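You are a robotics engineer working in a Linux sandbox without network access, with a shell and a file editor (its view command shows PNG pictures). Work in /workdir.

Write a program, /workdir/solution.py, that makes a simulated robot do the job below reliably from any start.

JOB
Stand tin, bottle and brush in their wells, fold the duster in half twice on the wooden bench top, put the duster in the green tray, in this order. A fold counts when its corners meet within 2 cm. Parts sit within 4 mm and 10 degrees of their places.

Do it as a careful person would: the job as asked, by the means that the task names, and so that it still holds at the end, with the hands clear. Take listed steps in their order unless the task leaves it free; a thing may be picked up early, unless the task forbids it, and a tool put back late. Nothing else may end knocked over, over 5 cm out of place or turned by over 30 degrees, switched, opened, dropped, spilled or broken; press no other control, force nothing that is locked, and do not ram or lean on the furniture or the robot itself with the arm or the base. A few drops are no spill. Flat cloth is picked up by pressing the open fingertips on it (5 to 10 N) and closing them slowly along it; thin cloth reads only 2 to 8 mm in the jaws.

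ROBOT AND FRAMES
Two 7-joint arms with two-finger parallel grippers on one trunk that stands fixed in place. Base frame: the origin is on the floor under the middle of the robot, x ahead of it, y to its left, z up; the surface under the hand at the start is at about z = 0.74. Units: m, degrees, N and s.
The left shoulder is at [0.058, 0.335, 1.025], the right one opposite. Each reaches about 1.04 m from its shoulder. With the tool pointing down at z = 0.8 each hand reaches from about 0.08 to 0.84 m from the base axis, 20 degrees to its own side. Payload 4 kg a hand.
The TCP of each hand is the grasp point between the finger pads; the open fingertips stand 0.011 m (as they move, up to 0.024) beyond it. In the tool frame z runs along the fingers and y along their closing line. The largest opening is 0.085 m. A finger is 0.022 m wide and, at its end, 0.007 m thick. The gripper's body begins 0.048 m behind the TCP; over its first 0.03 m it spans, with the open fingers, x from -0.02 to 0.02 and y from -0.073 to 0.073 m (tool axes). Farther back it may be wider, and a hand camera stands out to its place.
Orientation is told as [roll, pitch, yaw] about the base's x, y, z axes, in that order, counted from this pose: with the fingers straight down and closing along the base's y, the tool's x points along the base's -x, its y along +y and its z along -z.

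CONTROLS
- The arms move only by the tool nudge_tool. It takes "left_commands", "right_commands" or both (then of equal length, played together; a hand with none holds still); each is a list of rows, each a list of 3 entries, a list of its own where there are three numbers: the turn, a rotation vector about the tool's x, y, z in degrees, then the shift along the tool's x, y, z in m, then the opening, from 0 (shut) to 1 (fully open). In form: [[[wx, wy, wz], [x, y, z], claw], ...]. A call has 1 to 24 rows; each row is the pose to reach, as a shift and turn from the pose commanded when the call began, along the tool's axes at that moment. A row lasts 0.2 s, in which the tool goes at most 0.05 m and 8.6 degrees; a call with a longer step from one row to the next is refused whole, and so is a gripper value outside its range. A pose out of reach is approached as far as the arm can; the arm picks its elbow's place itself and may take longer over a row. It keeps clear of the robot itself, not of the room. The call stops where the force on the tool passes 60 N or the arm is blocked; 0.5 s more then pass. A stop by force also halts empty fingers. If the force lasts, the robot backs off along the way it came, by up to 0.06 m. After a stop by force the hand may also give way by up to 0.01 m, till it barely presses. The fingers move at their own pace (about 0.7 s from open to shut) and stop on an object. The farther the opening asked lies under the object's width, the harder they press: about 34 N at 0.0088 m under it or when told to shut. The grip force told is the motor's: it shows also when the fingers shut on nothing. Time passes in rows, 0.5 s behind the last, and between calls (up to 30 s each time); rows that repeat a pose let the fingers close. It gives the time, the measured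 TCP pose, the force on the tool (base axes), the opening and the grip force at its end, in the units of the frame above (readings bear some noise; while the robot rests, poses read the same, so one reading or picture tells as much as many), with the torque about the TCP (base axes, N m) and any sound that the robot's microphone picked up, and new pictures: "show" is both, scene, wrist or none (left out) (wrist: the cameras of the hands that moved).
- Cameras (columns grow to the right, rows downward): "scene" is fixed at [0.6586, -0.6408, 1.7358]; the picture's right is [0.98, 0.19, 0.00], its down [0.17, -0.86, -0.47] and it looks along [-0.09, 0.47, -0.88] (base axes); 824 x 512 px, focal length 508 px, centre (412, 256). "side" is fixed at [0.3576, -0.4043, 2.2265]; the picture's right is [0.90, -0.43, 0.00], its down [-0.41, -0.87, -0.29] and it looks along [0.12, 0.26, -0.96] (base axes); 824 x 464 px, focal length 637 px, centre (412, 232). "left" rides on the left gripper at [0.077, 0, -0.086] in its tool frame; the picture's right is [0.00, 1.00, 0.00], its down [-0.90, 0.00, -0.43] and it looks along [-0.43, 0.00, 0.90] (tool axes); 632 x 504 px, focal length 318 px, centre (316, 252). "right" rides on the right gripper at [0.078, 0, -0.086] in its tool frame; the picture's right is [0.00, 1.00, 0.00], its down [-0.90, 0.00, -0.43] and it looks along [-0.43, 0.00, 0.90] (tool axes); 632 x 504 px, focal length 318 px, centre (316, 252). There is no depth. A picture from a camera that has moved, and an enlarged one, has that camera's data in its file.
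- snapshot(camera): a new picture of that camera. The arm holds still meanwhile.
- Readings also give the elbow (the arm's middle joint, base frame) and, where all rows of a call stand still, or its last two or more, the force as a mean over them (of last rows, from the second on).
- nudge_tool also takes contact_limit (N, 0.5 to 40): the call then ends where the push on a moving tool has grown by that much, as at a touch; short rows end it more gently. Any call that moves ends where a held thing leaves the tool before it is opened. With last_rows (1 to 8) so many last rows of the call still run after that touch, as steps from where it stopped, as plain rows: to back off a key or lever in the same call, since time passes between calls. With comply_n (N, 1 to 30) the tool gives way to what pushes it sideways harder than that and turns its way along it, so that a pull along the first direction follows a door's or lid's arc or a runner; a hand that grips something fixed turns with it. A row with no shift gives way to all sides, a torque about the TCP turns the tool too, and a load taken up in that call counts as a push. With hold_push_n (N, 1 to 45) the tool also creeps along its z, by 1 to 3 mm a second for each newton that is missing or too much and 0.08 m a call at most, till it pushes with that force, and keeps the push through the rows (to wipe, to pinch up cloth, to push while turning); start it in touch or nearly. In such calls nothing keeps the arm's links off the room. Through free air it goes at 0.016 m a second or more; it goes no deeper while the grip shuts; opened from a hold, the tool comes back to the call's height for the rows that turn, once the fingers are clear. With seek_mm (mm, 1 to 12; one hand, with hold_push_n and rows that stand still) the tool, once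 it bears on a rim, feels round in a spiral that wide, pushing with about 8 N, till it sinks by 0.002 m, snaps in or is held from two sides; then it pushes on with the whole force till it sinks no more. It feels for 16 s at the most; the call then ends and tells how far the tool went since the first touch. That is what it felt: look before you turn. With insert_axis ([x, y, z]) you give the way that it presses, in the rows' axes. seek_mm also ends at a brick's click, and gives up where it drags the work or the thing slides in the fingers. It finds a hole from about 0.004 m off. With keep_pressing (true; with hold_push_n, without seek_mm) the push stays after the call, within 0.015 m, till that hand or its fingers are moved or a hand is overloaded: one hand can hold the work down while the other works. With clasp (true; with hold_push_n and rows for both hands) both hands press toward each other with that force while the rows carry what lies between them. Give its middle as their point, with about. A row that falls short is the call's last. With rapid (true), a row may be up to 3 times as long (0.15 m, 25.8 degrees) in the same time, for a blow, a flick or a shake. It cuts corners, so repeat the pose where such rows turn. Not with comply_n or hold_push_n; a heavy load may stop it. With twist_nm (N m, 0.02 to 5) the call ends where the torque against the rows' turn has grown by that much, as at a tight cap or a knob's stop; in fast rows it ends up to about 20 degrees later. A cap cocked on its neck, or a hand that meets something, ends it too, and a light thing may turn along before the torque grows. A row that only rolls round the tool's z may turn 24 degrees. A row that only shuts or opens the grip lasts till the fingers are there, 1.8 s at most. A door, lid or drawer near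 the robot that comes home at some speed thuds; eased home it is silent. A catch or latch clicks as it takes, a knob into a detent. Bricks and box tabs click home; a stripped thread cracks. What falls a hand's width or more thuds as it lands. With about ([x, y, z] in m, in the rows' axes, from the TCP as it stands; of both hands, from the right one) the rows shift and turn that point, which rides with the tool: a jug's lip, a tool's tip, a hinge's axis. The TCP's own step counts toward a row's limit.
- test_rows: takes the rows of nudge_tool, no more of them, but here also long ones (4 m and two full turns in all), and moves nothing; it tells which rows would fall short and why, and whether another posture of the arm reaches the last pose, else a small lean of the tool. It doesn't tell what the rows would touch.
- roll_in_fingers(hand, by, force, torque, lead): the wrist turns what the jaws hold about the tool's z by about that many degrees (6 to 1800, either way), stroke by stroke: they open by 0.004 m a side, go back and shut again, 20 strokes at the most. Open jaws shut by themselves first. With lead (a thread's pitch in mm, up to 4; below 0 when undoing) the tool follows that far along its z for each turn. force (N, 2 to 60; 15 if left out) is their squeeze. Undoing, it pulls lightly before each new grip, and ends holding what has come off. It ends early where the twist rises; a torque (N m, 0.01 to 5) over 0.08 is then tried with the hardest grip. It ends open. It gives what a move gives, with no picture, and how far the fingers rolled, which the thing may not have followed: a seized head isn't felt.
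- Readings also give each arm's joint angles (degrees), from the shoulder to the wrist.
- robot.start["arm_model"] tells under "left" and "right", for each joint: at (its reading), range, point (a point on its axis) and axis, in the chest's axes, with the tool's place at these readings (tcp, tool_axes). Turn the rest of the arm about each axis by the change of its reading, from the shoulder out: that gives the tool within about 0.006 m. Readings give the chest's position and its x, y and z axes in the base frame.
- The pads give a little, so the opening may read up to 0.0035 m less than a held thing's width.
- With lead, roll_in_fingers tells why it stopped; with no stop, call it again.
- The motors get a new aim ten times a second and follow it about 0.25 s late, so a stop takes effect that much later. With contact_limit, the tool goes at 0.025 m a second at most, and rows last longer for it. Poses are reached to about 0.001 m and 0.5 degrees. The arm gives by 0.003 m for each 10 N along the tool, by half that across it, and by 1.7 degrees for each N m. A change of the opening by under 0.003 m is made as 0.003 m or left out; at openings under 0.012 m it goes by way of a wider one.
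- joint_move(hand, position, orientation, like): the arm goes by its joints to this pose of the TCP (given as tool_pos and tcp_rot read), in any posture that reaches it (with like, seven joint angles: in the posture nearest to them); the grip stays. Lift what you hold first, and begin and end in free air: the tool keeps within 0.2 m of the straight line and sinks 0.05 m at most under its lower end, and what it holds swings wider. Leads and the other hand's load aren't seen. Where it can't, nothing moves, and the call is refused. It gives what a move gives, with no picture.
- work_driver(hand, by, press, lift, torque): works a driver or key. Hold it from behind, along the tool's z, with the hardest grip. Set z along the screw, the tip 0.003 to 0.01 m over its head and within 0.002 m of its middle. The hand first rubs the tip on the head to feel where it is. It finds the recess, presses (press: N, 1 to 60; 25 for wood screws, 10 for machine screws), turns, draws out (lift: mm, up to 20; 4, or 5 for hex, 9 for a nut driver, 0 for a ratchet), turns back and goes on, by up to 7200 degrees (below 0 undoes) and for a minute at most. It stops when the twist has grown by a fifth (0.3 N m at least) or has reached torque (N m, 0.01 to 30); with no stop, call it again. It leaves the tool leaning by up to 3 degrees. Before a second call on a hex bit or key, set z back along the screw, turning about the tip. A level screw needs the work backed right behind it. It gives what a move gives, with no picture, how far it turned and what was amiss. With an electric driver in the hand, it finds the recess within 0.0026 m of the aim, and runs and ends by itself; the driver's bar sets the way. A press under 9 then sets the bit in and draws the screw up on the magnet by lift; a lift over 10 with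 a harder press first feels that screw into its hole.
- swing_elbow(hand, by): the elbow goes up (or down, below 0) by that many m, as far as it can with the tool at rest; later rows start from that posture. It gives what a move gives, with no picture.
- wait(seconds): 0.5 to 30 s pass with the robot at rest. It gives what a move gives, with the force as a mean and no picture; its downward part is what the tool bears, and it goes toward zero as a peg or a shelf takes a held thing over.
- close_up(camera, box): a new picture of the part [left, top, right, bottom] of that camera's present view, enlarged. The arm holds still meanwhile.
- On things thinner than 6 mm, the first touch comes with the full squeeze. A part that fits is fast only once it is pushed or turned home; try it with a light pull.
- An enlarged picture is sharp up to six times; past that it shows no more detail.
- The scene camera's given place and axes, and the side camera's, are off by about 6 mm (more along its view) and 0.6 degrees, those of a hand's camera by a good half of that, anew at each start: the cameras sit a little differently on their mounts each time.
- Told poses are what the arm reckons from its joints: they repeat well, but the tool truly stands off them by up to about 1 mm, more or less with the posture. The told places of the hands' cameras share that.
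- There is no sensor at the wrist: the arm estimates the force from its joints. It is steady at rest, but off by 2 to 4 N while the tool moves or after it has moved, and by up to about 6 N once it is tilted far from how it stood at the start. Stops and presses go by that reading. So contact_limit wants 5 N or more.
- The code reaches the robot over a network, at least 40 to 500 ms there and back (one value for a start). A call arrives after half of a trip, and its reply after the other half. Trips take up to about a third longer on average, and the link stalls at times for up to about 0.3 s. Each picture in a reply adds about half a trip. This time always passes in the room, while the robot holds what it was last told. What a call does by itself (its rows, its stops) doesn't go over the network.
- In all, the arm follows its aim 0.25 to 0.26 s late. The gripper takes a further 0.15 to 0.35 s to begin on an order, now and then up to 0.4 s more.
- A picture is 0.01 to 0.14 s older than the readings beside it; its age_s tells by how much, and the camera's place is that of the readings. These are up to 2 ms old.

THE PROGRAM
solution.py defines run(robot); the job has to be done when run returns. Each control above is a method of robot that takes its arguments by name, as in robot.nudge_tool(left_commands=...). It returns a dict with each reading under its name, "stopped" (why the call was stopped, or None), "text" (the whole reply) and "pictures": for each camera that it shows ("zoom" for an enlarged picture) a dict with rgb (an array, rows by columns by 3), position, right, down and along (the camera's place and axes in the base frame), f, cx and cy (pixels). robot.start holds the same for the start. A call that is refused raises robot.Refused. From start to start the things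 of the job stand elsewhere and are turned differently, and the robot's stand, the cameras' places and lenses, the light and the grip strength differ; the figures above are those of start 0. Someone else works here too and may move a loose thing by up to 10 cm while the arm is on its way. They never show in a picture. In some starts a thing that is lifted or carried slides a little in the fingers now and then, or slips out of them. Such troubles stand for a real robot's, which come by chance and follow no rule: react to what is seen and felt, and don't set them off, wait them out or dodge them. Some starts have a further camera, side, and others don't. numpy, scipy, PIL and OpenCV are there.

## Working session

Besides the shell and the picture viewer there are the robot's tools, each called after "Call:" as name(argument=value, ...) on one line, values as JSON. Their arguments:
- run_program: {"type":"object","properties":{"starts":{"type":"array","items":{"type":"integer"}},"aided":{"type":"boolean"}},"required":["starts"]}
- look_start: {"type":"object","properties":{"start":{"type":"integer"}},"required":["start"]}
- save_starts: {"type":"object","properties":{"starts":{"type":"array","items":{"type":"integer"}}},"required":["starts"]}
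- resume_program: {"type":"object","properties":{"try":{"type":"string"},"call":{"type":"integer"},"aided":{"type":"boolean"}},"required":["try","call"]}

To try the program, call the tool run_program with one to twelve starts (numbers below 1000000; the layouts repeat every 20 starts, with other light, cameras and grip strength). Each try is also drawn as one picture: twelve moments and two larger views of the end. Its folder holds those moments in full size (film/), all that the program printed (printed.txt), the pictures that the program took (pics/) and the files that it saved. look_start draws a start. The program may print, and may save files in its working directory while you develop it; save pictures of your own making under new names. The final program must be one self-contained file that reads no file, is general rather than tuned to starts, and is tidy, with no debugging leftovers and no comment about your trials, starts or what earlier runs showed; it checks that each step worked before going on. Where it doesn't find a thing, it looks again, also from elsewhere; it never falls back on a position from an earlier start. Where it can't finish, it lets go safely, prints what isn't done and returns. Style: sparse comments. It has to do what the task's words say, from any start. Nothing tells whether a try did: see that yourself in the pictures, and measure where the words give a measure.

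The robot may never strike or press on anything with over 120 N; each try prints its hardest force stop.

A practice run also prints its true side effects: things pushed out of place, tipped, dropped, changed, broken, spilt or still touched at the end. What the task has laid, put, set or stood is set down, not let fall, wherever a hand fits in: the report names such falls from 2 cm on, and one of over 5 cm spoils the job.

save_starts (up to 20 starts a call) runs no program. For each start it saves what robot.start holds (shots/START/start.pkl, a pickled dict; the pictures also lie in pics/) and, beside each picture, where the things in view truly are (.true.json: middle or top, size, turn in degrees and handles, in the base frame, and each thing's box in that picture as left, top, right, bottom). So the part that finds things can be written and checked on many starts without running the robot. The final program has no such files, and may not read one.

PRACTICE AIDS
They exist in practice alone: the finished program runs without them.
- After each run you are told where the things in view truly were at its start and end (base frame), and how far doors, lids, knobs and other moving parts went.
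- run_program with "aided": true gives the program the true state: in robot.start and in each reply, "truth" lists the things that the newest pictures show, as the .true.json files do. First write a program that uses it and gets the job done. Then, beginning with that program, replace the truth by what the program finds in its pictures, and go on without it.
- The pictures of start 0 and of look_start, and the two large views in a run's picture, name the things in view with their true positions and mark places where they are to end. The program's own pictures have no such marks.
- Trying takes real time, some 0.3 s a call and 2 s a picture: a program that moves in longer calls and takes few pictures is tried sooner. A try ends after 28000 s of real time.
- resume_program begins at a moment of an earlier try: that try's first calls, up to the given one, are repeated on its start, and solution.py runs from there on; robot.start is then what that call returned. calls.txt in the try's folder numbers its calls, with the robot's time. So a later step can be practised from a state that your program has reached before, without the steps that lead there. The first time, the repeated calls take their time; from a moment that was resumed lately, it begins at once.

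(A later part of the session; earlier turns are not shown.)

View /workdir/runs/066_start561/film.png

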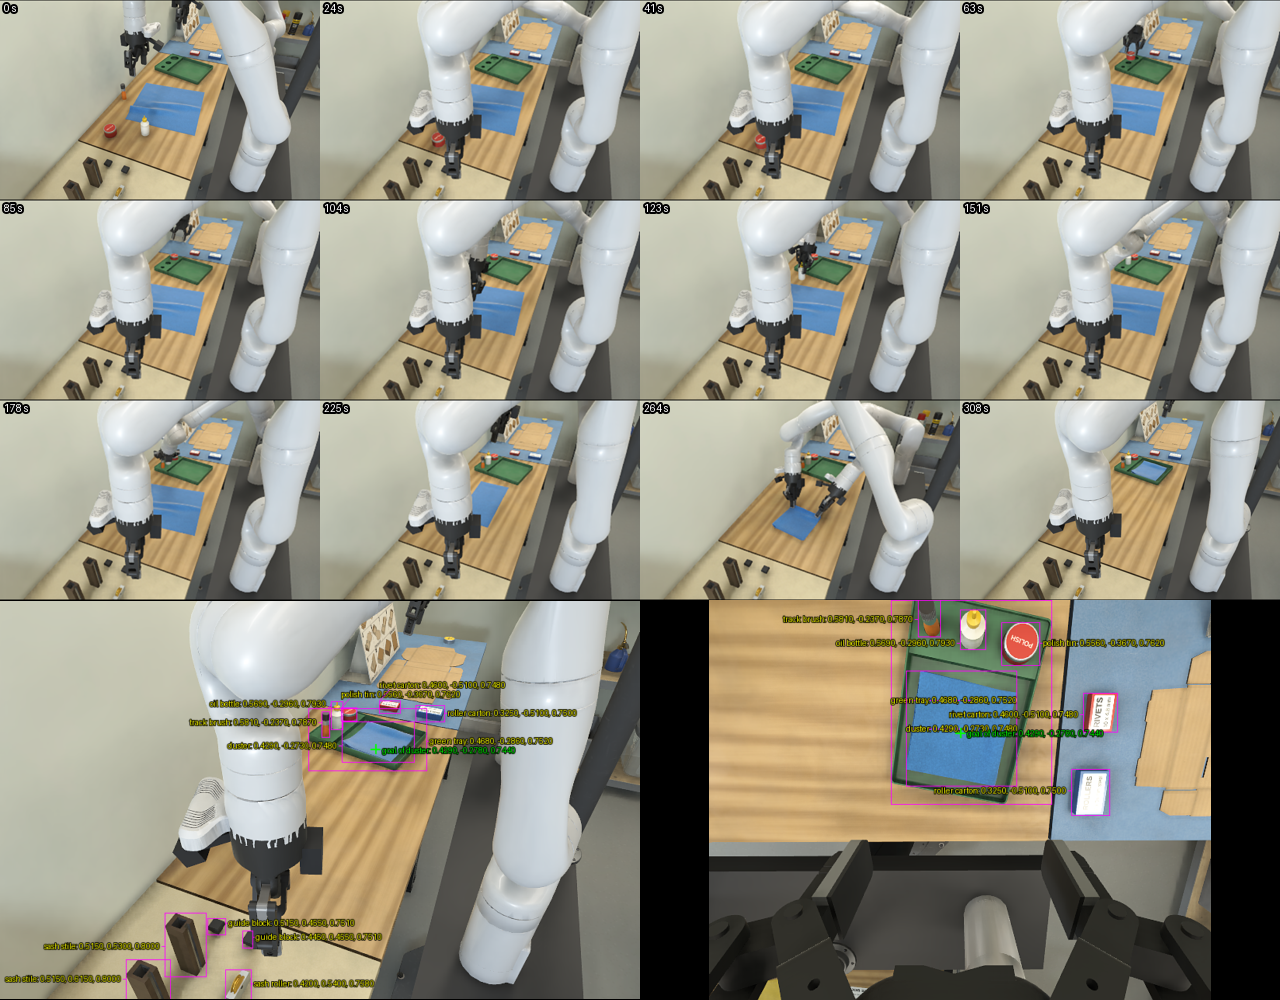

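View /workdir/runs/066_start570/film.png

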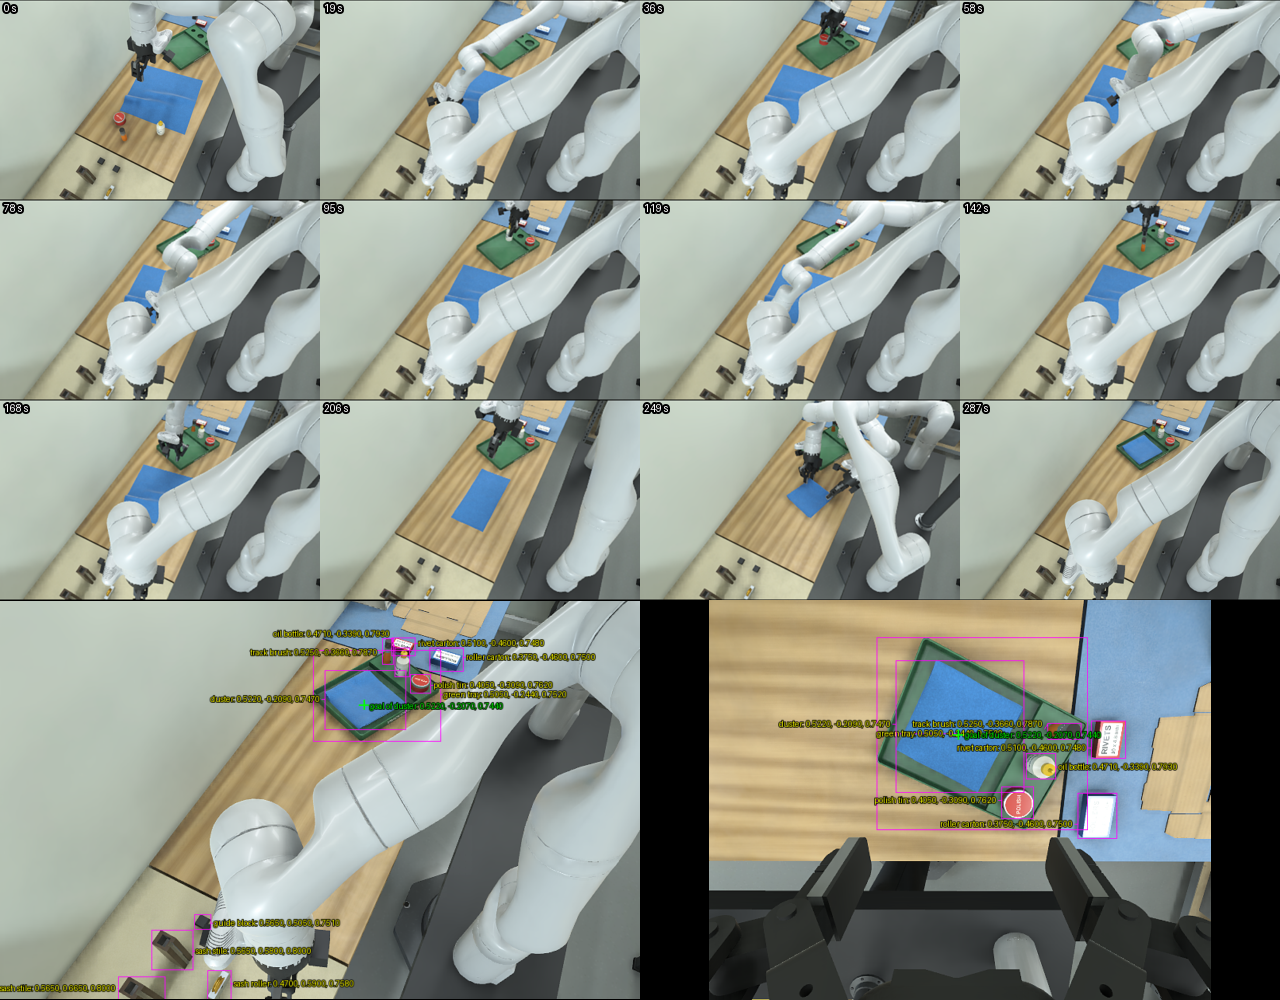

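```bash
cd /workdir && sed -n 700,1080p solution.py
```

```text
        for item in self.items:
            if item not in self.seated:
                score, foot, axis = item.find(view, self.ground, item is sought)
                if score > (0.62 if item is sought else 0.68):
                    item.foot, item.axis = foot, axis
                    seen.append(item)
        return sought in seen

    def clearance(self, centres, radii, skip=None):
        """The least distance of these spheres from the wall, the things on the top and those beside it."""
        beside = np.maximum(centres[:, 1] - self.high[1], self.low[1] - centres[:, 1])
        gaps = [self.high[0] - centres[:, 0]]
        for start, height in ((0.03, 0.03), (0.1, 0.125)):
            gaps.append(np.hypot(np.maximum(start - beside, 0), np.maximum(centres[:, 2] - BENCH - height, 0)))
        gaps += [item.distance(centres) for item in self.items if item is not skip and item.foot is not None]
        return (np.min(gaps, 0) - radii).min()

    def room(self, hand, poses, skip=None):
        """The hand's least clearance in these poses; below zero also where the arm can't take them."""
        room = 0.006 + 2 * min(reach_left(hand, pose) for pose in poses)
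        if room < -0.03:
            return room
        return min(room, self.clearance(*map(np.concatenate, zip(*map(hand_spheres, poses))), skip))

    def parked(self, hand):
        return Pose([0.33, 0.55 * SIGN[hand], 1.0], 200 * SIGN[hand])

    def is_parked(self, hand):
        return np.linalg.norm(self.pose(hand).p - self.parked(hand).p) < 0.05

    def way(self, hand, pose):
        """Rows that take the empty hand to a pose over the things on the top."""
        now = self.pose(hand)
        if np.linalg.norm(now.p - pose.p) < 0.03 and abs(now.yaw - pose.yaw) < 10:
            return self.trace(now, [pose])
        return self.trace(now, [p.but(p=at(p.p, max(p.p[2], SAFE))) for p in (now, pose)] + [pose])

    def go(self, hand, pose, alone=True):
        """Move one empty hand; if alone, the other one gets out of its way."""
        other = HANDS[hand == 'left']
        for again in (False, True):
            if alone and self.is_twisted(other):
                self.unwind(other)
            if again or self.is_twisted(hand):
                self.unwind(hand)
            tracks = {hand: self.way(hand, pose)}
            if alone and not self.is_parked(other):
                tracks[other] = self.way(other, self.parked(other))
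                wait = max(len(tracks[other]) - len(tracks[hand]) + 3, 3)
                tracks[hand] = [self.pose(hand)] * wait + tracks[hand]
            self.play(tracks)
            if self.is_at(hand, pose) and not self.is_twisted(hand):
                break
        return self.is_at(hand, pose)


class Grip:
    """How a hand holds an item. The hand's lean and the item's axis are told for a yaw of zero.

    The fingertips reach by bite beyond the point that lies so far along that axis from the item's foot.
    """

    def __init__(self, hand, item, lean, axis, along, bite):
        self.hand, self.item, self.lean, self.axis, self.along, self.bite = hand, item, lean, axis, along, bite
        self.offset = Z * (reach(2 * item.radius) - bite) - along * axis @ Pose(X, 0, lean).axes

    @classmethod
    def standing(cls, hand, item, tilt):
        sin, cos = np.sin(np.radians(tilt)), np.cos(np.radians(tilt))
        bite = min(item.height / 6, 0.012)
        return cls(hand, item, -X * tilt, Z, item.tip + 0.011 * sin + bite * cos, bite)

    @classmethod
    def lying(cls, hand, item, lean, axis):
        dip = abs(np.sin(np.radians(lean))) @ [0.011, item.radius + 0.01, 0]
        bite = min(item.radius - 0.003 - dip, 0.008) / np.cos(np.radians(np.linalg.norm(lean)))
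        return cls(hand, item, lean, axis, max(item.height * 0.44, 0.024), bite)

    def pose(self, foot, yaw, spare=-0.005):
        pose = Pose(foot, yaw, spin(Z * yaw) @ self.lean, 2 * (self.item.radius + spare))
        return pose.moved(-pose.axes @ self.offset)

    def way_in(self, foot, yaw, spare):
        return [self.pose(foot, yaw, spare).backed(back) for back in (0, 0.035, 0.07, HOVER)]


def from_top(tilt):
    """Leans and axes of the grips in which an item that has tipped this far can be stood up."""
    ways = product((-50, -35, -20, 0, 20), (tilt, -tilt))
    return [(X * lean, spin(Y * tipped) @ Z) for lean, tipped in ways if -62 < lean + tipped < 45]


def from_above(tilt):
    leans = 0 * X, -X * 20, -X * 35, X * 20, Y * 12, -Y * 12, Y * 22, -Y * 22
    return list(product(leans, (spin(Y * tilt) @ Z, spin(-Y * tilt) @ Z)))


class Stowing(Workplace):
    """Standing the tin, the bottle and the brush in their wells."""

    def best_yaw(self, grip, foot, spare, wanted=None):
        yaws = azimuth(grip.hand, foot) + SIGN[grip.hand] * np.arange(50, 311, 10)
        wanted = yaws.mean() if wanted is None else wanted
        return max((min(self.room(grip.hand, grip.way_in(foot, yaw, spare), grip.item), 0.018)
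                    - 2e-5 * abs(yaw - wanted), yaw) for yaw in yaws)

    def free_spots(self, item, near):
        """Level places, nearest first, where an item can be set down."""
        grid = np.stack(np.meshgrid(np.arange(0.3, 0.8, 0.04), np.arange(-0.5, 0.5, 0.04), BENCH), -1).reshape(-1, 3)
        spots = [p for p in grid[self.on_top(grid, 0.06) & ~self.on_tray(grid, 0.06)] if not self.cloth
                 or (abs((p - self.cloth.centre) @ self.cloth.axes)[:2] > self.cloth.size / 2 + 0.03).any()]
        spots += [self.tray.point([x, y, Tray.FLOOR]) for x in (-0.08, -0.02) for y in (-0.04, 0.04)]
        spots = [p for p in spots if self.clearance(p[None] + Z * 0.02, 0.06, item) > 0]
        return sorted(spots, key=lambda p: np.linalg.norm(p - near))

    def take(self, grip, yaw):
        """Come up to an item by stages, checking that it is still where it was seen, and grip it."""
        hand, item = grip.hand, grip.item

        def pose():
            turn = yaw if item.upright else yaw + wrap(bearing(item.axis) - yaw, 180)
            return grip.pose(item.foot, turn, 0.01)

        for move, back in [(self.go, HOVER)] + [(self.move, 0.045)] * int(item.upright):
            aim, foot, axis = pose().backed(back), item.foot, item.axis
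            move(hand, aim)
            if not self.spot_items(self.look(hand), item):
                item.foot = None
            stayed = item.foot is not None and np.linalg.norm(item.foot - foot) < 0.01 and item.axis @ axis > 0.95
            if not (stayed and self.is_at(hand, aim)):
                self.move(hand, self.pose(hand).backed(HOVER - back))
                return False
        self.move(hand, pose().backed(0.03), pose(), step=0.015)
        self.play({hand: [pose().but(gap=2 * item.radius + g / 1000) for g in (12, 6, 1, -4, -10, -10, -10)]})
        self.taken_width = self.width(hand)
        if self.has(grip):
            return True
        self.let_go(grip)
        return False

    def has(self, grip):
        return abs(self.width(grip.hand) - 2 * grip.item.radius + 0.0005) < 0.004

    def holds(self, grip):
        """Whether the item is still gripped by the same part; the opening changes where it slides far."""
        return abs(self.width(grip.hand) - self.taken_width) < 0.05 * self.taken_width

    def let_go(self, grip):
        pose = self.pose(grip.hand).but(gap=2 * grip.item.radius + 0.01)
        self.play({grip.hand: [pose.but(gap=pose.gap - 0.006), pose, pose]})
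        self.move(grip.hand, pose.backed(0.03), step=0.015)
        self.move(grip.hand, pose.backed(HOVER))

    def carry(self, grip, goal, goal_yaw):
        """Take an item to just over goal, no higher than the things in between require."""
        hand, item, now = grip.hand, grip.item, self.pose(grip.hand)
        foot = now.p + now.axes @ grip.offset
        count = int(max(np.linalg.norm(goal - foot) / 0.03, abs(goal_yaw - now.yaw) / 7)) + 2
        share = np.linspace(0, 1, count)
        base = BENCH + (0 if item.upright else item.radius)

        def route(moved, turned):
            return [(at(foot + (goal - foot) * m, base), now.yaw + (goal_yaw - now.yaw) * t)
                    for m, t in zip(moved, turned)]

        steps = max((route(share, share), route(np.minimum(share * 1.5, 1), np.maximum(share * 1.5 - 0.5, 0))),
                    key=lambda r: sum(within_reach(hand, grip.pose(p + Z * 0.04, yaw)) for p, yaw in r))

        def clear(index, lift):
            p, yaw = steps[index]
            body = p + Z * lift + spin(Z * yaw) @ grip.axis * np.linspace(item.radius * 0.7, item.height, 4)[:, None]
            slid = body - Z * SLIDE
            if self.on_tray(body, item.radius + 0.02).any() and lift - SLIDE < Tray.RIM:
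                return False
            spheres = hand_spheres(grip.pose(p + Z * lift, yaw, 0))
            room = min(self.clearance(*spheres, item), self.clearance(np.r_[body, slid], item.radius, item))
            return room > (0.012 if 1 < index < count - 2 else 0.004)

        needed = [next((lift for lift in (0.045, 0.06, 0.08, 0.1) if clear(i, lift)), 0.12) for i in range(count)]
        poses = [grip.pose(p + Z * max(needed[max(i - 1, 0):i + 2]), yaw) for i, (p, yaw) in enumerate(steps)]
        rows = self.trace(now, poses + [grip.pose(at(goal, base + min(needed[-1], 0.06)), goal_yaw)], 0.035)
        return all(not self.play({hand: rows[i:i + 2]}) and self.holds(grip) for i in range(0, len(rows), 2))

    def lower(self, grip, goal, yaw):
        """Go down on goal till the item touches; gives how far over goal it then is."""
        self.move(grip.hand, grip.pose(goal + Z * 0.05, yaw), step=0.02)
        self.move(grip.hand, grip.pose(goal - Z * 0.003, yaw), step=0.005, contact_limit=6)
        return self.pose(grip.hand).p[2] - grip.pose(goal, yaw).p[2]

    def set_down(self, grip, spots):
        """Put the held item on the first of these spots that has room for the hand."""
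        for spot in spots:
            merit, yaw = self.best_yaw(grip, spot, 0.005, self.pose(grip.hand).yaw)
            if merit > 0.008:
                if self.carry(grip, spot, yaw):
                    self.lower(grip, spot, yaw)
                return
        raise Trouble(f'there is no place to set the {grip.item.name} down')

    def insert(self, grip):
        hand, item, sure = grip.hand, grip.item, False
        for _ in range(3):
            well = self.tray.well(item)
            merit, yaw = self.best_yaw(grip, well, 0.005, self.pose(hand).yaw)
            if merit < -0.003 or not self.carry(grip, well, yaw):
                return False
            if not (self.spot_tray(self.look(hand)) or sure):
                # The item itself may hide the tray.
                self.move(hand, self.pose(hand).moved(Z * 0.06), grip.pose(self.tray.middle + Z * 0.12, yaw))
                sure = self.holds(grip) and self.spot_tray(self.look(hand))
                if not sure:
                    return False
            elif np.linalg.norm(self.tray.well(item) - well) < 0.008:
                return self.seat(grip, self.tray.well(item), yaw)
        return False

    def seat(self, grip, well, yaw):
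        hand, home = grip.hand, grip.pose(well, yaw)
        if self.lower(grip, well, yaw) > 0.003 and self.holds(grip):
            self.move(hand, home.moved(-Z * 0.003), step=0.004, contact_limit=6)
        if self.pose(hand).p[2] > home.p[2] + 0.011 and self.holds(grip):
            self.play({hand: [self.pose(hand)] * 3}, hold_push_n=9, seek_mm=5, insert_axis=(-Z @ home.axes).tolist())
        return self.pose(hand).p[2] < home.p[2] + 0.013

    def sits(self, item, view):
        well = self.tray.well(item)
        score, foot, _ = item.confirm(view, well, Tray.DECK - Tray.FLOOR)
        return score > 0.55 and np.linalg.norm(foot - well) < 0.004

    def locate(self, item, view):
        """Whether a picture shows the item, be it in its well or elsewhere."""
        if self.spot_tray(view) and self.sits(item, view):
            item.foot, item.axis = self.tray.well(item), Z
            self.seated.append(item)
        return item in self.seated or self.spot_items(view, item)

    def move_standing(self, item):
        """Take a standing item to its well, or into the tray first where no one grip serves both ends."""
        options = []
        for hand, tilt in product(HANDS, (0, 12, 22, 30, 37, 44)):
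            grip = Grip.standing(hand, item, tilt)
            take, yaw = self.best_yaw(grip, item.foot, 0.01)
            cost = 1.5e-4 * tilt + 0.003 * (hand == 'left')
            if take > -0.005:
                put, _ = self.best_yaw(grip, self.tray.well(item), 0.005, yaw)
                options.append((min(take, put) - cost, True, grip, yaw))
                if not self.on_tray(item.foot):
                    put, _ = self.best_yaw(grip, self.tray.middle, 0.005, yaw)
                    options.append((min(take, put) - cost - 0.011, False, grip, yaw))
        if not options:
            raise Trouble(f'no hand gets at the {item.name}')
        _, direct, grip, yaw = max(options, key=lambda option: option[0])
        if not self.take(grip, yaw):
            return
        if not (direct and self.insert(grip)) and self.holds(grip):
            self.set_down(grip, [self.tray.middle] + self.free_spots(item, self.tray.middle))
        self.finish_move(grip)

    def finish_move(self, grip):
        """Let go of an item, but not in the air, and see where it is."""
        item, now = grip.item, self.pose(grip.hand)
        foot = now.p + now.axes @ grip.offset
        height = foot[2] - BENCH - (0 if item.upright else item.radius)
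        if height > 0.03 and self.has(grip):
            self.move(grip.hand, now.moved(-Z * height), step=0.005, contact_limit=6)
        self.let_go(grip)
        item.foot = at(foot, self.ground(foot) or BENCH)
        if not self.locate(item, self.look(grip.hand)):
            item.foot = None

    def lying_grip(self, item, foot, turn, ways):
        """The best of these leans and axes for an item that lies at this bearing: its merit, grip and yaw."""
        options = []
        for hand, (lean, axis) in product(HANDS, ways):
            grip, yaw = Grip.lying(hand, item, lean, axis), easy_yaw(hand, foot, turn - bearing(axis))
            poses = grip.way_in(foot, yaw, 0.01)
            closing = (hand_spheres(grip.pose(foot, yaw, spare)) for spare in (0.01, 0.005, 0))
            walls = min((self.tray.distance(centres) - radii).min() for centres, radii in closing)
            room = min(self.room(hand, poses, item), walls, 0.012)
            awkward = abs(yaw - easy_yaw(hand, foot, 0, 1))
            options.append((room - 1e-4 * np.linalg.norm(lean) - 1e-5 * awkward, grip, yaw))
        return max(options, key=lambda option: option[0], default=(-np.inf, None, None))

    def stand_up(self, item, grip):
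        """Turn an item, gripped from its top end, upright and set it down."""
        hand, high = grip.hand, self.pose(grip.hand).moved(Z * (0.12 if self.on_tray(item.foot, 0.03) else 0.06))
        lean = grip.lean + X * item.tilt * np.sign(grip.axis[0])
        grip, item.axis = Grip(hand, item, lean, Z, grip.along, grip.bite), Z
        spots = [spot for spot in self.free_spots(item, high.p) if not self.on_tray(spot)]
        _, yaw = self.best_yaw(grip, at(high.p, BENCH), 0.005, high.yaw)
        if not self.move(hand, high, grip.pose(high.p, yaw).but(p=high.p + Z * 0.01), step=0.03) and self.holds(grip):
            self.set_down(grip, spots + self.free_spots(item, high.p))

    def lay_aside(self, item, grip):
        """Move a lying item to where a hand can come from its top end."""
        hand = grip.hand
        for spot, turn in product(self.free_spots(item, item.foot)[:40], (180, 120, -120)):
            turn += azimuth(hand, spot)
            goal = spot + Z * item.radius - heading(turn) * grip.along
            yaw = easy_yaw(hand, goal, turn - bearing(grip.axis))
            if (self.lying_grip(item, goal, turn, from_top(90))[0] > 0.004
                    and self.room(hand, grip.way_in(goal, yaw, 0.01), item) > 0.008):
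                if self.carry(grip, goal, yaw):
                    self.lower(grip, goal, yaw)
                return

    def roll_aside(self, item):
        """Roll a lying item under the shut fingertips, a little way off the tray's wall."""
        thickest, ways = item.foot + item.axis * 0.018, np.cross(item.axis, [Z, -Z])
        way = ways[self.tray.distance(thickest + ways * (item.radius + 0.02)).argmax()]
        top = thickest + Z * (item.radius + reach(0) + 0.003) - way * 0.004
        poses = {hand: Pose(top, easy_yaw(hand, top, bearing(way), 180), gap=0) for hand in HANDS}
        room, hand = max((self.room(hand, [pose, pose.backed(HOVER)], item), hand) for hand, pose in poses.items())
        if room < 0 or not self.go(hand, poses[hand].backed(HOVER)):
            raise Trouble(f'no hand gets at the fallen {item.name}')
        self.move(hand, poses[hand], step=0.02)
        self.play({hand: [poses[hand].backed(-0.001 * i) for i in (1, 2, 3)]}, hold_push_n=6)
        self.move(hand, self.pose(hand).moved(way * 0.028), step=0.004, hold_push_n=6)
        self.move(hand, self.pose(hand).backed(HOVER), step=0.02)
        item.foot = None

    def move_lying(self, item):
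        flat = item.tilt > 85
        for ways, deal, least in ((from_top, self.stand_up, -0.002), (from_above, self.lay_aside, -0.004 * (2 - flat))):
            merit, grip, yaw = self.lying_grip(item, item.foot, bearing(item.axis), ways(item.tilt))
            if merit > least:
                if self.take(grip, yaw):
                    deal(item, grip)
                    self.finish_move(grip)
                return
        if not flat:
            raise Trouble(f'no hand gets at the fallen {item.name}')
        self.roll_aside(item)

    def stand(self, item):
        near = None
        for _ in range(16):
            if not self.tray and not self.search(self.station(-0.26), self.spot_tray):
                raise Trouble('the tray is nowhere to be seen')
            if item.foot is None and not self.search(near, lambda view: self.locate(item, view)):
                raise Trouble(f'the {item.name} is nowhere to be seen')
            if item in self.seated:
                return
            (self.move_standing if item.upright else self.move_lying)(item)
            near = min((self.pose(hand) for hand in HANDS), key=lambda pose: pose.p[2]).backed(-HOVER).p
        raise Trouble(f'the {item.name} does not stand in its well')


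# Ways down to a line: distance ahead of it, height over it, share of the final tilt.
FIRST_FOLD = (0.21, 0.163, 0), (0.17, 0.118, 0.3), (0.042, 0.01, 1), (0.028, 0, 1), (0, 0, 1)
SECOND_FOLD = (0.26, 0.152, 1), (0.165, 0.112, 1), (0.042, 0.01, 1), (0.028, 0, 1), (0, 0, 1)
SCOOP = (-0.04, 0.08, 1), (-0.035, 0.03, 1), (-0.028, 0, 1), (0, 0, 1)
INTO_TRAY = (0.26, 0.27, 0), (0.26, 0.15, 0.5), (0.18, 0.11, 1), (0.1, 0.032, 1), (0.015, 0.032, 1), (0, 0, 1)


class Span:
    """The hands on one line of the duster.

    p is the middle between their fingertips and turn the line's bearing from the right hand to the left one. Each
    hand leans toward the other by its splay, and ahead by its tilt; a tilted hand keeps its lower finger on the line.
    """

    def __init__(self, p, turn, half, yaws, splay=(0, 0), tilt=(0, 0), gap=0.0):
        self.p, self.turn, self.half, self.yaws = np.array(p, float), turn, half, yaws
        self.splay, self.tilt, self.gap = splay, np.array(tilt) * np.ones(2), gap

    def but(self, **changes):
        return Span(**{**vars(self), **changes})

    def moved(self, shift):
        return self.but(p=self.p + shift)

    def raised(self, height):
        return self.but(p=at(self.p, BENCH + height))

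    @property
    def ahead(self):
        return heading(self.turn + 90)

    def __getitem__(self, hand):
        index, outward = HANDS.index(hand), heading(self.turn) * SIGN[hand]
```

```bash
cd /workdir && for d in runs/065_start* runs/066_start*; do echo $d $(ls $d/pics | grep -c png) $(ls $d/pics | grep png | sed 's/.png//; s/_left/L/; s/_right/R/; s/_scene/S/; s/_side/D/' | tr '\n' ' '); done; cat mont.py | head -30
```

```text
runs/065_start526 31 000L 000R 000S 000D 004L 005R 008R 010R 024R 027R 034R 041R 044R 046R 062R 069R 072L 074L 088L 096L 098L 103L 104R 120L 122R 130L 131R 145L 148R 150R 163R
runs/065_start532 29 000L 000R 000S 000D 004L 005R 008R 010R 028R 036R 039R 041R 061R 068R 071R 073R 103R 110R 112R 118L 119R 133L 136R 143L 144R 158L 161R 163R 176R
runs/065_start533 30 000L 000R 000S 000D 004L 005R 008L 010L 036L 043L 047R 049R 063R 070R 073L 075L 092L 099L 101L 104L 109L 110R 125L 127R 135L 136R 150L 153R 155R 168R
runs/065_start534 32 000L 000R 000S 000D 004L 005R 008R 010R 028R 035R 038R 040R 057R 065R 068R 070R 087R 091R 093R 102R 110R 112R 117L 118R 133R 136L 143L 144R 159L 161R 163R 176R
runs/065_start535 32 000L 000R 000S 000D 004L 005R 008R 010R 026R 028R 035R 043R 046R 048R 065R 072R 075R 077R 091R 098R 101R 103R 108L 109R 124R 126L 134L 135R 149L 152R 154R 167R
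runs/065_start536 30 000L 000R 000S 000D 004L 005R 008R 010R 030R 037R 040R 043R 056R 064R 067R 069R 085R 093R 095R 097R 103L 104R 119R 121L 129L 130R 144L 147R 149R 162R
runs/065_start537 29 000L 000R 000S 000D 004L 005R 008R 010R 029R 036R 039R 041R 058R 065R 068R 070R 097R 105R 108R 113L 114R 129R 131L 139L 140R 154L 157R 159R 172R
runs/065_start538 30 000L 000R 000S 000D 004L 005R 008R 010R 026R 033R 036R 038R 056R 063R 066R 068R 085R 093R 095R 098R 103L 104R 119R 121L 129L 130R 144L 147R 149R 162R
runs/065_start539 39 000L 000R 000S 000D 004L 005R 008L 010L 020L 024R 026R 031L 033L 055L 057L 065L 072L 076R 078R 095R 102R 105R 107R 116R 119R 121R 142R 150R 153R 157L 158R 173L 175R 182L 183R 197L 199R 201R 214R
runs/065_start543 29 000L 000R 000S 000D 004L 005R 008R 010R 030R 039R 042R 044R 060R 068R 071R 073R 102R 112R 114R 119L 120R 135R 138L 145L 146R 161L 163R 165L 178R
runs/065_start545 33 000L 000R 000S 000D 004L 005R 008R 010R 030R 037R 041L 043L 067L 076L 080R 082R 104R 112R 114R 133R 140R 142R 146L 151L 152R 166L 168R 175L 176R 190L 193R 195L 207R
runs/065_start548 35 000L 000R 000S 000D 004L 005R 008R 010R 018R 021R 023R 040R 047R 050R 052R 069R 076R 079R 081R 097R 100R 102R 112R 120R 123R 128L 129R 143R 146L 153L 154R 168L 171R 173R 186R
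runs/066_start560 32 000L 000R 000S 000D 004L 005R 008R 010R 013R 017R 019R 039R 047R 050R 052R 066R 073R 076R 078R 100R 108R 110R 115L 116R 131L 134R 141L 142R 156L 159R 161L 174R
runs/066_start561 38 000L 000R 000S 000D 004L 005R 008R 010R 014R 016R 026R 029R 031R 052R 062R 066R 068R 077R 079R 082R 098R 106R 109R 111R 130R 139R 141R 143R 148L 149R 163L 166R 173L 174R 188L 191R 193R 205R
runs/066_start562 29 000L 000R 000S 000D 004L 005R 008R 010R 024R 032R 035R 037R 057R 064R 067R 069R 089R 098R 101R 106L 107R 122R 124L 132L 133R 147L 150R 152R 165R
runs/066_start564 29 000L 000R 000S 000D 004L 005R 008R 010R 031R 039R 042R 044R 060R 068R 071R 073R 090R 097R 100R 105L 106R 121R 123L 131L 132R 146L 149R 151R 164R
runs/066_start567 32 000L 000R 000S 000D 004L 005R 008L 010L 014L 016L 036L 045L 049R 051R 068R 075R 079L 081L 097L 104L 107L 109L 114L 115R 131R 133L 141L 142R 156L 159R 161R 174R
runs/066_start569 32 000L 000R 000S 000D 004L 005R 008R 010R 031R 039R 042R 044R 059R 067R 070R 072R 083R 086R 088R 111R 119R 121R 126L 127R 141L 144R 151L 152R 166L 169R 171R 184R
runs/066_start570 37 000L 000R 000S 000D 004L 005R 008R 010R 029R 031R 038R 045R 048R 055R 058R 076R 078R 085R 092R 095R 097R 120R 123R 125R 134R 141R 143R 148L 149R 163R 166L 173L 174R 188L 190R 193R 205R
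runs/066_start571 30 000L 000R 000S 000D 004L 005R 008R 010R 030R 037R 040R 042R 061R 068R 071R 073R 104R 111R 114R 116R 121L 122R 136R 139L 146L 147R 161L 164R 166L 179R
runs/066_start586 31 000L 000R 000S 000D 004L 005R 008R 010R 025R 027R 035R 043R 046R 048R 064R 071R 075L 077L 091L 099L 101L 106L 107R 123L 125R 133L 134R 148L 151R 153R 166R
runs/066_start598 30 000L 000R 000S 000D 004L 005R 008R 010R 025R 034R 041R 044R 061R 069R 072R 074R 091R 098R 100R 103R 108L 109R 123L 126R 133L 134R 148L 151R 153L 166R
runs/066_start611 30 000L 000R 000S 000D 006L 007R 010R 012R 032R 039R 043R 045R 065R 073R 076R 078R 109R 116R 119R 121R 126L 127R 141R 144L 151L 152R 166L 170R 172L 185R
runs/066_start617 28 000L 000R 000S 000D 004L 005R 008R 010R 029R 036R 039R 041R 058R 068R 071R 073R 100R 107R 110R 115L 116R 130R 133L 140L 141R 155L 157R 169R
import sys,cv2,numpy as np,glob,os
def mont(files,out,cols=3,w=520):
    ims=[]
    for f in files:
        im=cv2.imread(f) if isinstance(f,str) else f
        h=int(w*0.8); s=min(w/im.shape[1],h/im.shape[0])
        im=cv2.resize(im,None,fx=s,fy=s,interpolation=cv2.INTER_AREA)
        c=np.zeros((h,w,3),np.uint8); c[:im.shape[0],:im.shape[1]]=im[:h,:w]
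        if isinstance(f,str): cv2.putText(c,os.path.basename(f)[:-4],(4,16),0,0.5,(0,0,255),1)
        ims.append(c)
    while len(ims)%cols: ims.append(ims[0]*0)
    cv2.imwrite(out,np.vstack([np.hstack(ims[i:i+cols]) for i in range(0,len(ims),cols)]))
if __name__=='__main__':
    mont(sys.argv[3:],'/workdir/v/m.png',int(sys.argv[1]),int(sys.argv[2]))
```

```bash
cd /workdir && sed -n 1080,1378p solution.py
```

```text
        index, outward = HANDS.index(hand), heading(self.turn) * SIGN[hand]
        pose = Pose(self.p + outward * self.half, self.turn + self.yaws[index],
                    self.ahead * self.tilt[index] - outward * self.splay[index], self.gap)
        closing = pose.axes[:, 1] * np.sign(pose.axes[:, 1] @ self.ahead)
        return pose.backed(reach(self.gap)).moved(closing * self.gap / 2 * min(self.tilt[index] / 20, 1))

    def drag(self, track):
        """The way down to this line that draws the hanging duster flat ahead of it."""
        return [self.but(tilt=self.tilt * share).moved(self.ahead * far + Z * high) for far, high, share in track]

    def area(self, half, start, end):
        grid = np.stack(np.meshgrid(np.linspace(-half, half, 7), np.linspace(start, end, 7), 0), -1).reshape(-1, 3)
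        return self.p + grid @ spin(Z * self.turn).T


class ClothPlans(Stowing):
    """Choosing where the duster is laid and how it gets into the tray."""

    def is_bare(self, points):
        return self.on_top(points, 0.005).all() and not self.on_tray(points, 0.025).any()

    def room_along(self, hands, way):
        """The least clearance of the hands on a way and as they let go at its end."""
        end = way[-1].but(gap=0.036)
        return min(self.room(h, [span[h] for span in way] + [end[h], end[h].backed(0.045)]) for h in hands)

    def strip_way(self, span):
        x = np.clip(0.55, self.low[0] + 0.22, self.high[0] - 0.17)
        ends = (span.but(p=[x, y, BENCH + 0.006], turn=90, tilt=12) for y in np.arange(-0.2, 0.3, 0.01))
        return max(ends, key=lambda end: self.is_bare(end.area(0.165, 0, 0.2)) - abs(end.p[1] - 0.04)).drag(FIRST_FOLD)

    def best_way(self, hands, options, least=-np.inf):
        """Of these pairs of cost and way, that with least cost and lack of room: its merit, below zero, and the way."""
        best = (-np.inf, None)
        for cost, way in sorted(options, key=lambda option: option[0]):
            if max(best[0], least) > -cost:
                break
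            merit = 3 * min(self.room_along(hands, way) - 0.01, 0) - cost
            best = (merit, way) if merit > best[0] else best
        return best

    def packet_way(self, span):
        """How to lay the twice folded duster so that it lies well for its way into the tray."""
        entries, options = self.entries(), []
        for x, y, turn in product(np.arange(0.34, 0.7, 0.03), np.arange(-0.2, 0.3, 0.04), range(-20, 21, 10)):
            end = span.but(p=[x, y, BENCH + 0.011], turn=turn)
            if self.is_bare(end.area(0.09, -0.06, 0.23)):
                rest = min(cost + 0.03 * np.linalg.norm(last.p - end.p) + 1e-4 * abs(last.turn - turn)
                           for cost, last in entries)
                options.append((rest, end))
        best, best_way = -0.5, None
        for rest, end in sorted(options, key=lambda option: option[0]):
            ways = [(5e-4 * (50 - sum(tilt)) + 5e-5 * abs(end.turn), end.but(tilt=tilt).drag(SECOND_FOLD))
                    for tilt in ((15, 35), (15, 25), (5, 20))]
            merit, way = self.best_way(HANDS, ways, best + rest + 0.002)
            if merit > best + rest + 0.002:
                scooping, scoop = self.scoop_way(end.p, end.turn)
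                merit += scooping + self.tray_way(scoop[-1], entries, best - merit - scooping)[0]
                best, best_way = (merit, way) if merit > best else (best, best_way)
        if best_way is None:
            raise Trouble('the top has no room for the second fold')
        return best_way

    def scoop_way(self, spot, turn):
        """The way on which the right hand's lower finger slides under a fold."""
        span = Span(spot, turn, 0, (0, -180), gap=0.04).raised(0.006)
        ways = [(1e-3 * (40 - tilt), span.but(tilt=tilt).drag(SCOOP)) for tilt in (40, 34, 28)]
        return self.best_way(['right'], ways)

    def entries(self):
        """For each bare wall of the tray: the cost of bringing the duster over it, and the line where it is left."""
        entries = []
        for side in (0, 90, -90):
            turn, options = wrap(self.tray.yaw + side + 90), []
            for tilt, far in product((32, 24, 16, 8, 0), (0.067, 0.058)):
                end = Span(self.tray.middle - heading(turn + 90) * far + Z * 0.009, turn, 0, (0, -180), tilt=tilt)
                options.append((4e-4 * (32 - tilt) + 0.067 - far, end.drag(INTO_TRAY[-3:])))
            merit, way = self.best_way(['right'], options)
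            entries.append((-merit, way[-1]))
        return entries

    def drawn_way(self, span, end, lead, run):
        """The cost and the curve on which the duster trails behind the hand, over the tray's wall and in."""
        guides = [span.p, span.p - span.ahead * lead, end.p + end.ahead * run, end.p + end.ahead * 0.015]
        way, tail, cost = [span.moved(span.ahead * 0.003).raised(0.045)], span.p + span.ahead * 0.1, 0
        for t in np.linspace(0, 1, 17)[1:]:
            point = np.array([(1 - t) ** 3, 3 * t * (1 - t) ** 2, 3 * t * t * (1 - t), t ** 3]) @ guides
            tail = point + unit(at(tail - point, 0)) * 0.1
            lag = wrap(bearing(tail - point) - 90 - end.turn)
            tilt = span.tilt + (end.tilt - span.tilt) * min(2 * t, 1)
            way.append(span.but(p=point, turn=end.turn + lag * (1 - t ** 4), tilt=tilt).raised(0.045))
            cost += 0.03 * np.linalg.norm(way[-1].p - way[-2].p) + 1e-4 * abs(way[-1].turn - way[-2].turn)
        swept = np.concatenate([s.area(0.08, 0, 0.16) for s in way])
        cost += 3 * max(0.012 - self.clearance(swept, 0), 0) + 0.03 * (1 - self.on_top(swept).mean())
        return cost + 1e-3 * max(abs(lag) - 8, 0), way + [end]

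    def hung_way(self, span, end):
        """The cost and the way on which the duster is lifted over the things in their wells."""
        over = span.but(tilt=15)
        return 0.08, [over.moved(span.ahead * 0.08).raised(0.16), over.raised(0.275)] + end.drag(INTO_TRAY)

    def tray_way(self, span, entries, least=-np.inf):
        span, options = span.but(gap=0), []
        for cost, end in entries:
            if -cost > least:
                ways = [self.drawn_way(span, end, *curve) for curve in product((0.02, 0.12, 0.24), (0.15, 0.3, 0.45))]
                options += [(cost + more, way) for more, way in ways + [self.hung_way(span, end)]]
        return self.best_way(['right'], options, least)


class Folding(ClothPlans):
    """Folding the duster twice and putting it in the tray."""

    def cloth_in(self, view):
        return find_cloth(view, lambda p: self.on_top(p, -0.005), BENCH + 0.002)

    def seen_twice(self, cloth):
        """The duster's outline, moved halfway to where the other hand's camera sees it."""
        view = self.overlook(cloth.centre, 0.35, [max(HANDS, key=self.is_parked)])
        other = view and self.cloth_in(view)
        if not (other and other.whole and abs(other.corners - cloth.corners).max() < 0.018):
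            return cloth
        return Cloth(cloth.outline + (other.corners - cloth.corners).mean(0) / 2, cloth.centre[2], True)

    def survey_cloth(self, near):
        def outlined(view):
            self.spot_tray(view)
            self.cloth = self.cloth_in(view)
            return self.cloth and self.cloth.whole

        def found(view):
            return outlined(view) or self.cloth and (view := self.overlook(self.cloth.centre, 0.4)) and outlined(view)

        if not self.search(near, found):
            raise Trouble('the duster is nowhere to be seen')
        return self.cloth

    def follow(self, hands, *spans, step=0.02):
        if len(hands) == 2:
            return self.move_both(*spans, step=step)
        return self.move(hands[0], *(span[hands[0]] for span in spans), step=step)

    def come_over(self, span):
        return all(self.go(hand, span.raised(0.12)[hand], alone=False) for hand in sorted(HANDS, key=self.is_parked))

    def come_down(self, span, cloth, sure):
        """Bring both hands just over the duster; tells whether it still lies as it was seen."""
        self.move_both(span.raised(0.05))
        if not (sure or all(cloth.still_lies(self.look(hand), self.on_top) for hand in HANDS)):
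            return False
        return not self.move_both(span)

    def pinch(self, span, push):
        """Press the open fingertips on the cloth, close them along it and lift it a little."""
        self.play({h: [span[h].backed(-0.0017 * i) for i in (1, 2, 3)] for h in HANDS}, hold_push_n=push)
        self.play({h: [self.pose(h).but(gap=gap) for gap in np.linspace(span.gap, 0, 7)[1:]] for h in HANDS},
                  hold_push_n=push)
        self.play({h: [self.pose(h).backed(0.00017 * push * i) for i in (1, 2, 3)] for h in HANDS})
        self.move_both(span.but(gap=0).raised(0.022), step=0.012)

    def unpinch(self, span):
        """Let go of a pinched ridge and spread it flat with the fingertips."""
        ajar = span.but(gap=0.036).raised(0.012)
        self.move_both(span.but(gap=0).raised(0.014), ajar, step=0.012)
        self.play({h: [ajar[h].backed(-0.0017 * i) for i in (1, 2, 3)] for h in HANDS}, hold_push_n=6)
        self.play({h: [self.pose(h).but(gap=gap) for gap in np.linspace(0.046, 0.084, 4)] for h in HANDS},
                  hold_push_n=6)
        self.move_both(span.but(gap=0.084).raised(0.03))

    def shut(self, hand, span):
        self.play({hand: [span.but(gap=span.gap * share / 6)[hand] for share in (5, 4, 3, 2, 1, 0, 0)]})

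    def lay(self, hands, way):
        """Take the duster along a way and let go at its end; after a stop it goes on once more, and slowly."""
        stopped = self.follow(hands, way[0], step=0.025) or self.follow(hands, *way[1:])
        if stopped:
            here = self.pose(hands[0]).p
            nearest = np.argmin([np.linalg.norm(span[hands[0]].p - here) for span in way[:-1]])
            stopped = self.follow(hands, *way[nearest + 1:], step=0.012)
        short = self.pose(hands[0]).p - way[-1][hands[0]].p
        if short[2] > 0.04:
            raise Trouble('the duster could not be laid down')
        self.release(hands, way[-1].moved(short) if stopped else way[-1])

    def release(self, hands, span):
        span = span.but(gap=0.036)
        self.follow(hands, span.but(gap=0.013), span.but(gap=0.026), span)
        away = {h: span[h].backed(0.045) for h in hands}
        self.play({h: self.trace(self.pose(h), [pose], 0.015) + self.trace(pose, [pose.moved(Z * 0.05)])
                   for h, pose in away.items()})

    def fold_once(self, cloth, sure):
        """Pinch the middles of two opposite edges, lift the duster by that line and lay it down doubled."""
        left, right = np.mean(cloth.side(3), 0), np.mean(cloth.side(1), 0)
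        half = np.linalg.norm(left - right) / 2 - 0.02
        span = Span((left + right) / 2, bearing(left - right), half, (-4, -184), gap=0.04).raised(0.0075)
        if not (self.come_over(span) and self.come_down(span, cloth, sure)):
            return cloth.centre
        self.pinch(span, 7.5)
        if min(map(self.width, HANDS)) < ONE_RIDGE:
            self.unpinch(span)
            return cloth.centre
        span = span.but(half=SIDE / 2 - 0.02, gap=0, yaws=(0, -180))
        self.move_both(span.raised(0.172), step=0.025)
        way = self.strip_way(span)
        self.lay(HANDS, way)
        return way[-1].p + way[-1].ahead * SIDE / 4

    def fold_again(self, cloth, sure):
        """Pinch both layers at the middles of the long edges, lift the duster and lay it down doubled again."""
        cloth = self.seen_twice(cloth)
        along = unit(cloth.corners[3] - cloth.corners[2])
        middle, across = cloth.corners.mean(0) - along * 0.001, np.cross(along, Z)
        loose, spine = cloth.edge(middle, -across) + across * 0.0185, cloth.edge(middle, across) - across * 0.013
        half = np.linalg.norm(spine - loose) / 2
        span = Span((loose + spine) / 2, bearing(across), half, (180, -180), (10, 20), gap=0.04).raised(0.014)
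        held = span.but(half=half + 0.001, gap=0)
        way = self.packet_way(held)
        self.go('left', self.parked('left'), alone=False)
        # With its elbow out, the right wrist stays bent while the hand leans ahead.
        self.repose('right', span.raised(0.2)['right'], ELBOW_OUT)
        if not (self.come_over(span) and self.come_down(span, cloth, sure)):
            return cloth.centre
        self.pinch(span, 22)
        if min(map(self.width, HANDS)) < ONE_RIDGE:
            self.unpinch(span)
            return cloth.centre
        self.move_both(held.raised(0.172), step=0.025)
        self.lay(HANDS, way)
        return way[-1].p + way[-1].ahead * SIDE / 4

    def put_away(self, cloth, sure):
        """Slide one finger under the second fold, grip it and take the duster into the tray."""
        hand, along = 'right', unit(cloth.corners[2] - cloth.corners[1])
        inward = np.cross(Z, along)
        scooping, scoop = self.scoop_way(cloth.edge(cloth.centre, -inward) + inward * 0.009, bearing(along))
        merit, way = self.tray_way(scoop[-1], self.entries())
        if scooping + merit < -0.2:
            raise Trouble('no hand has room to take the duster into the tray')
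        if not (self.go(hand, scoop[0][hand]) and (sure or cloth.still_lies(self.look(hand), self.on_top))):
            return cloth.centre
        self.follow([hand], *scoop[1:3], step=0.03)
        self.follow([hand], scoop[3], step=0.006)
        self.shut(hand, scoop[3])
        if self.width(hand) < FOUR_LAYERS:
            self.release([hand], scoop[3])
            return cloth.centre
        self.lay([hand], way)
        return self.tray.middle

    def in_tray(self, cloth):
        local = self.tray.local(cloth.outline) - self.tray.local(self.tray.middle)
        return abs(local[:, :2]).max() < 0.107

    def duster(self):
        spot, before = self.cloth.centre if self.cloth else None, None
        for _ in range(10):
            cloth = self.survey_cloth(spot)
            if cloth.folds is None:
                raise Trouble('the duster does not lie neatly')
            if cloth.folds == 2 and self.in_tray(cloth):
                return
            sure = before is not None and abs(cloth.corners - before.corners).max() < 0.006
            spot, before = (self.fold_once, self.fold_again, self.put_away)[cloth.folds](cloth, sure), cloth
        raise Trouble('the duster could not be gripped')


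class Job(Folding):
    def work(self):
        self.begin()
        for item in self.items:
            self.stand(item)
        self.duster()

    def left_to_do(self):
        steps = [f'stand the {item.name} in its well' for item in self.items if item not in self.seated]
        if not (self.cloth and self.cloth.folds == 2):
            steps.append('fold the duster twice')
        return steps + ['put the duster in the tray']

    def put_down(self):
        """Lower whatever the hands still hold till it rests, let go and rise."""
        holding = [h for h in HANDS if self.state[h + '_gripper_force'] > 5 and self.width(h) > ONE_RIDGE]
        if holding:
            down = {h: self.pose(h).but(p=at(self.pose(h).p, BENCH + 0.03)) for h in holding}
            self.play({h: self.trace(self.pose(h), [down[h]], 0.01) for h in holding}, contact_limit=6)
            self.play({h: [self.pose(h).but(gap=self.width(h) + 0.02)] for h in holding})
        low = [h for h in HANDS if self.pose(h).p[2] < SAFE]
        if low:
            self.play({h: self.trace(self.pose(h), [self.pose(h).backed(0.12)], 0.02) for h in low})


def run(robot):
    job = Job(robot)
    try:
        job.work()
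    except (Trouble, robot.Refused) as trouble:
        print(f'Stopped: {trouble}. Not done:', ', '.join(job.left_to_do()))
        job.put_down()
```

```bash
cd /workdir && A=runs/065_start; B=runs/066_start; python3 mont.py 6 300 \
${A}539/pics/010_left.png ${A}539/pics/020_left.png ${A}539/pics/024_right.png ${A}539/pics/107_right.png ${A}539/pics/116_right.png ${A}539/pics/119_right.png \
${A}548/pics/010_right.png ${A}548/pics/018_right.png ${A}548/pics/021_right.png ${A}548/pics/081_right.png ${A}548/pics/097_right.png ${A}548/pics/100_right.png \
${B}561/pics/016_right.png ${B}561/pics/026_right.png ${B}561/pics/029_right.png ${B}561/pics/068_right.png ${B}561/pics/077_right.png ${B}561/pics/079_right.png \
${B}569/pics/072_right.png ${B}569/pics/083_right.png ${B}569/pics/086_right.png ${A}534/pics/070_right.png ${A}534/pics/087_right.png ${A}534/pics/091_right.png \
${B}570/pics/048_right.png ${B}570/pics/055_right.png ${B}570/pics/058_right.png ${B}570/pics/097_right.png ${B}570/pics/120_right.png ${B}570/pics/123_right.png
```

```text
(no output)
```

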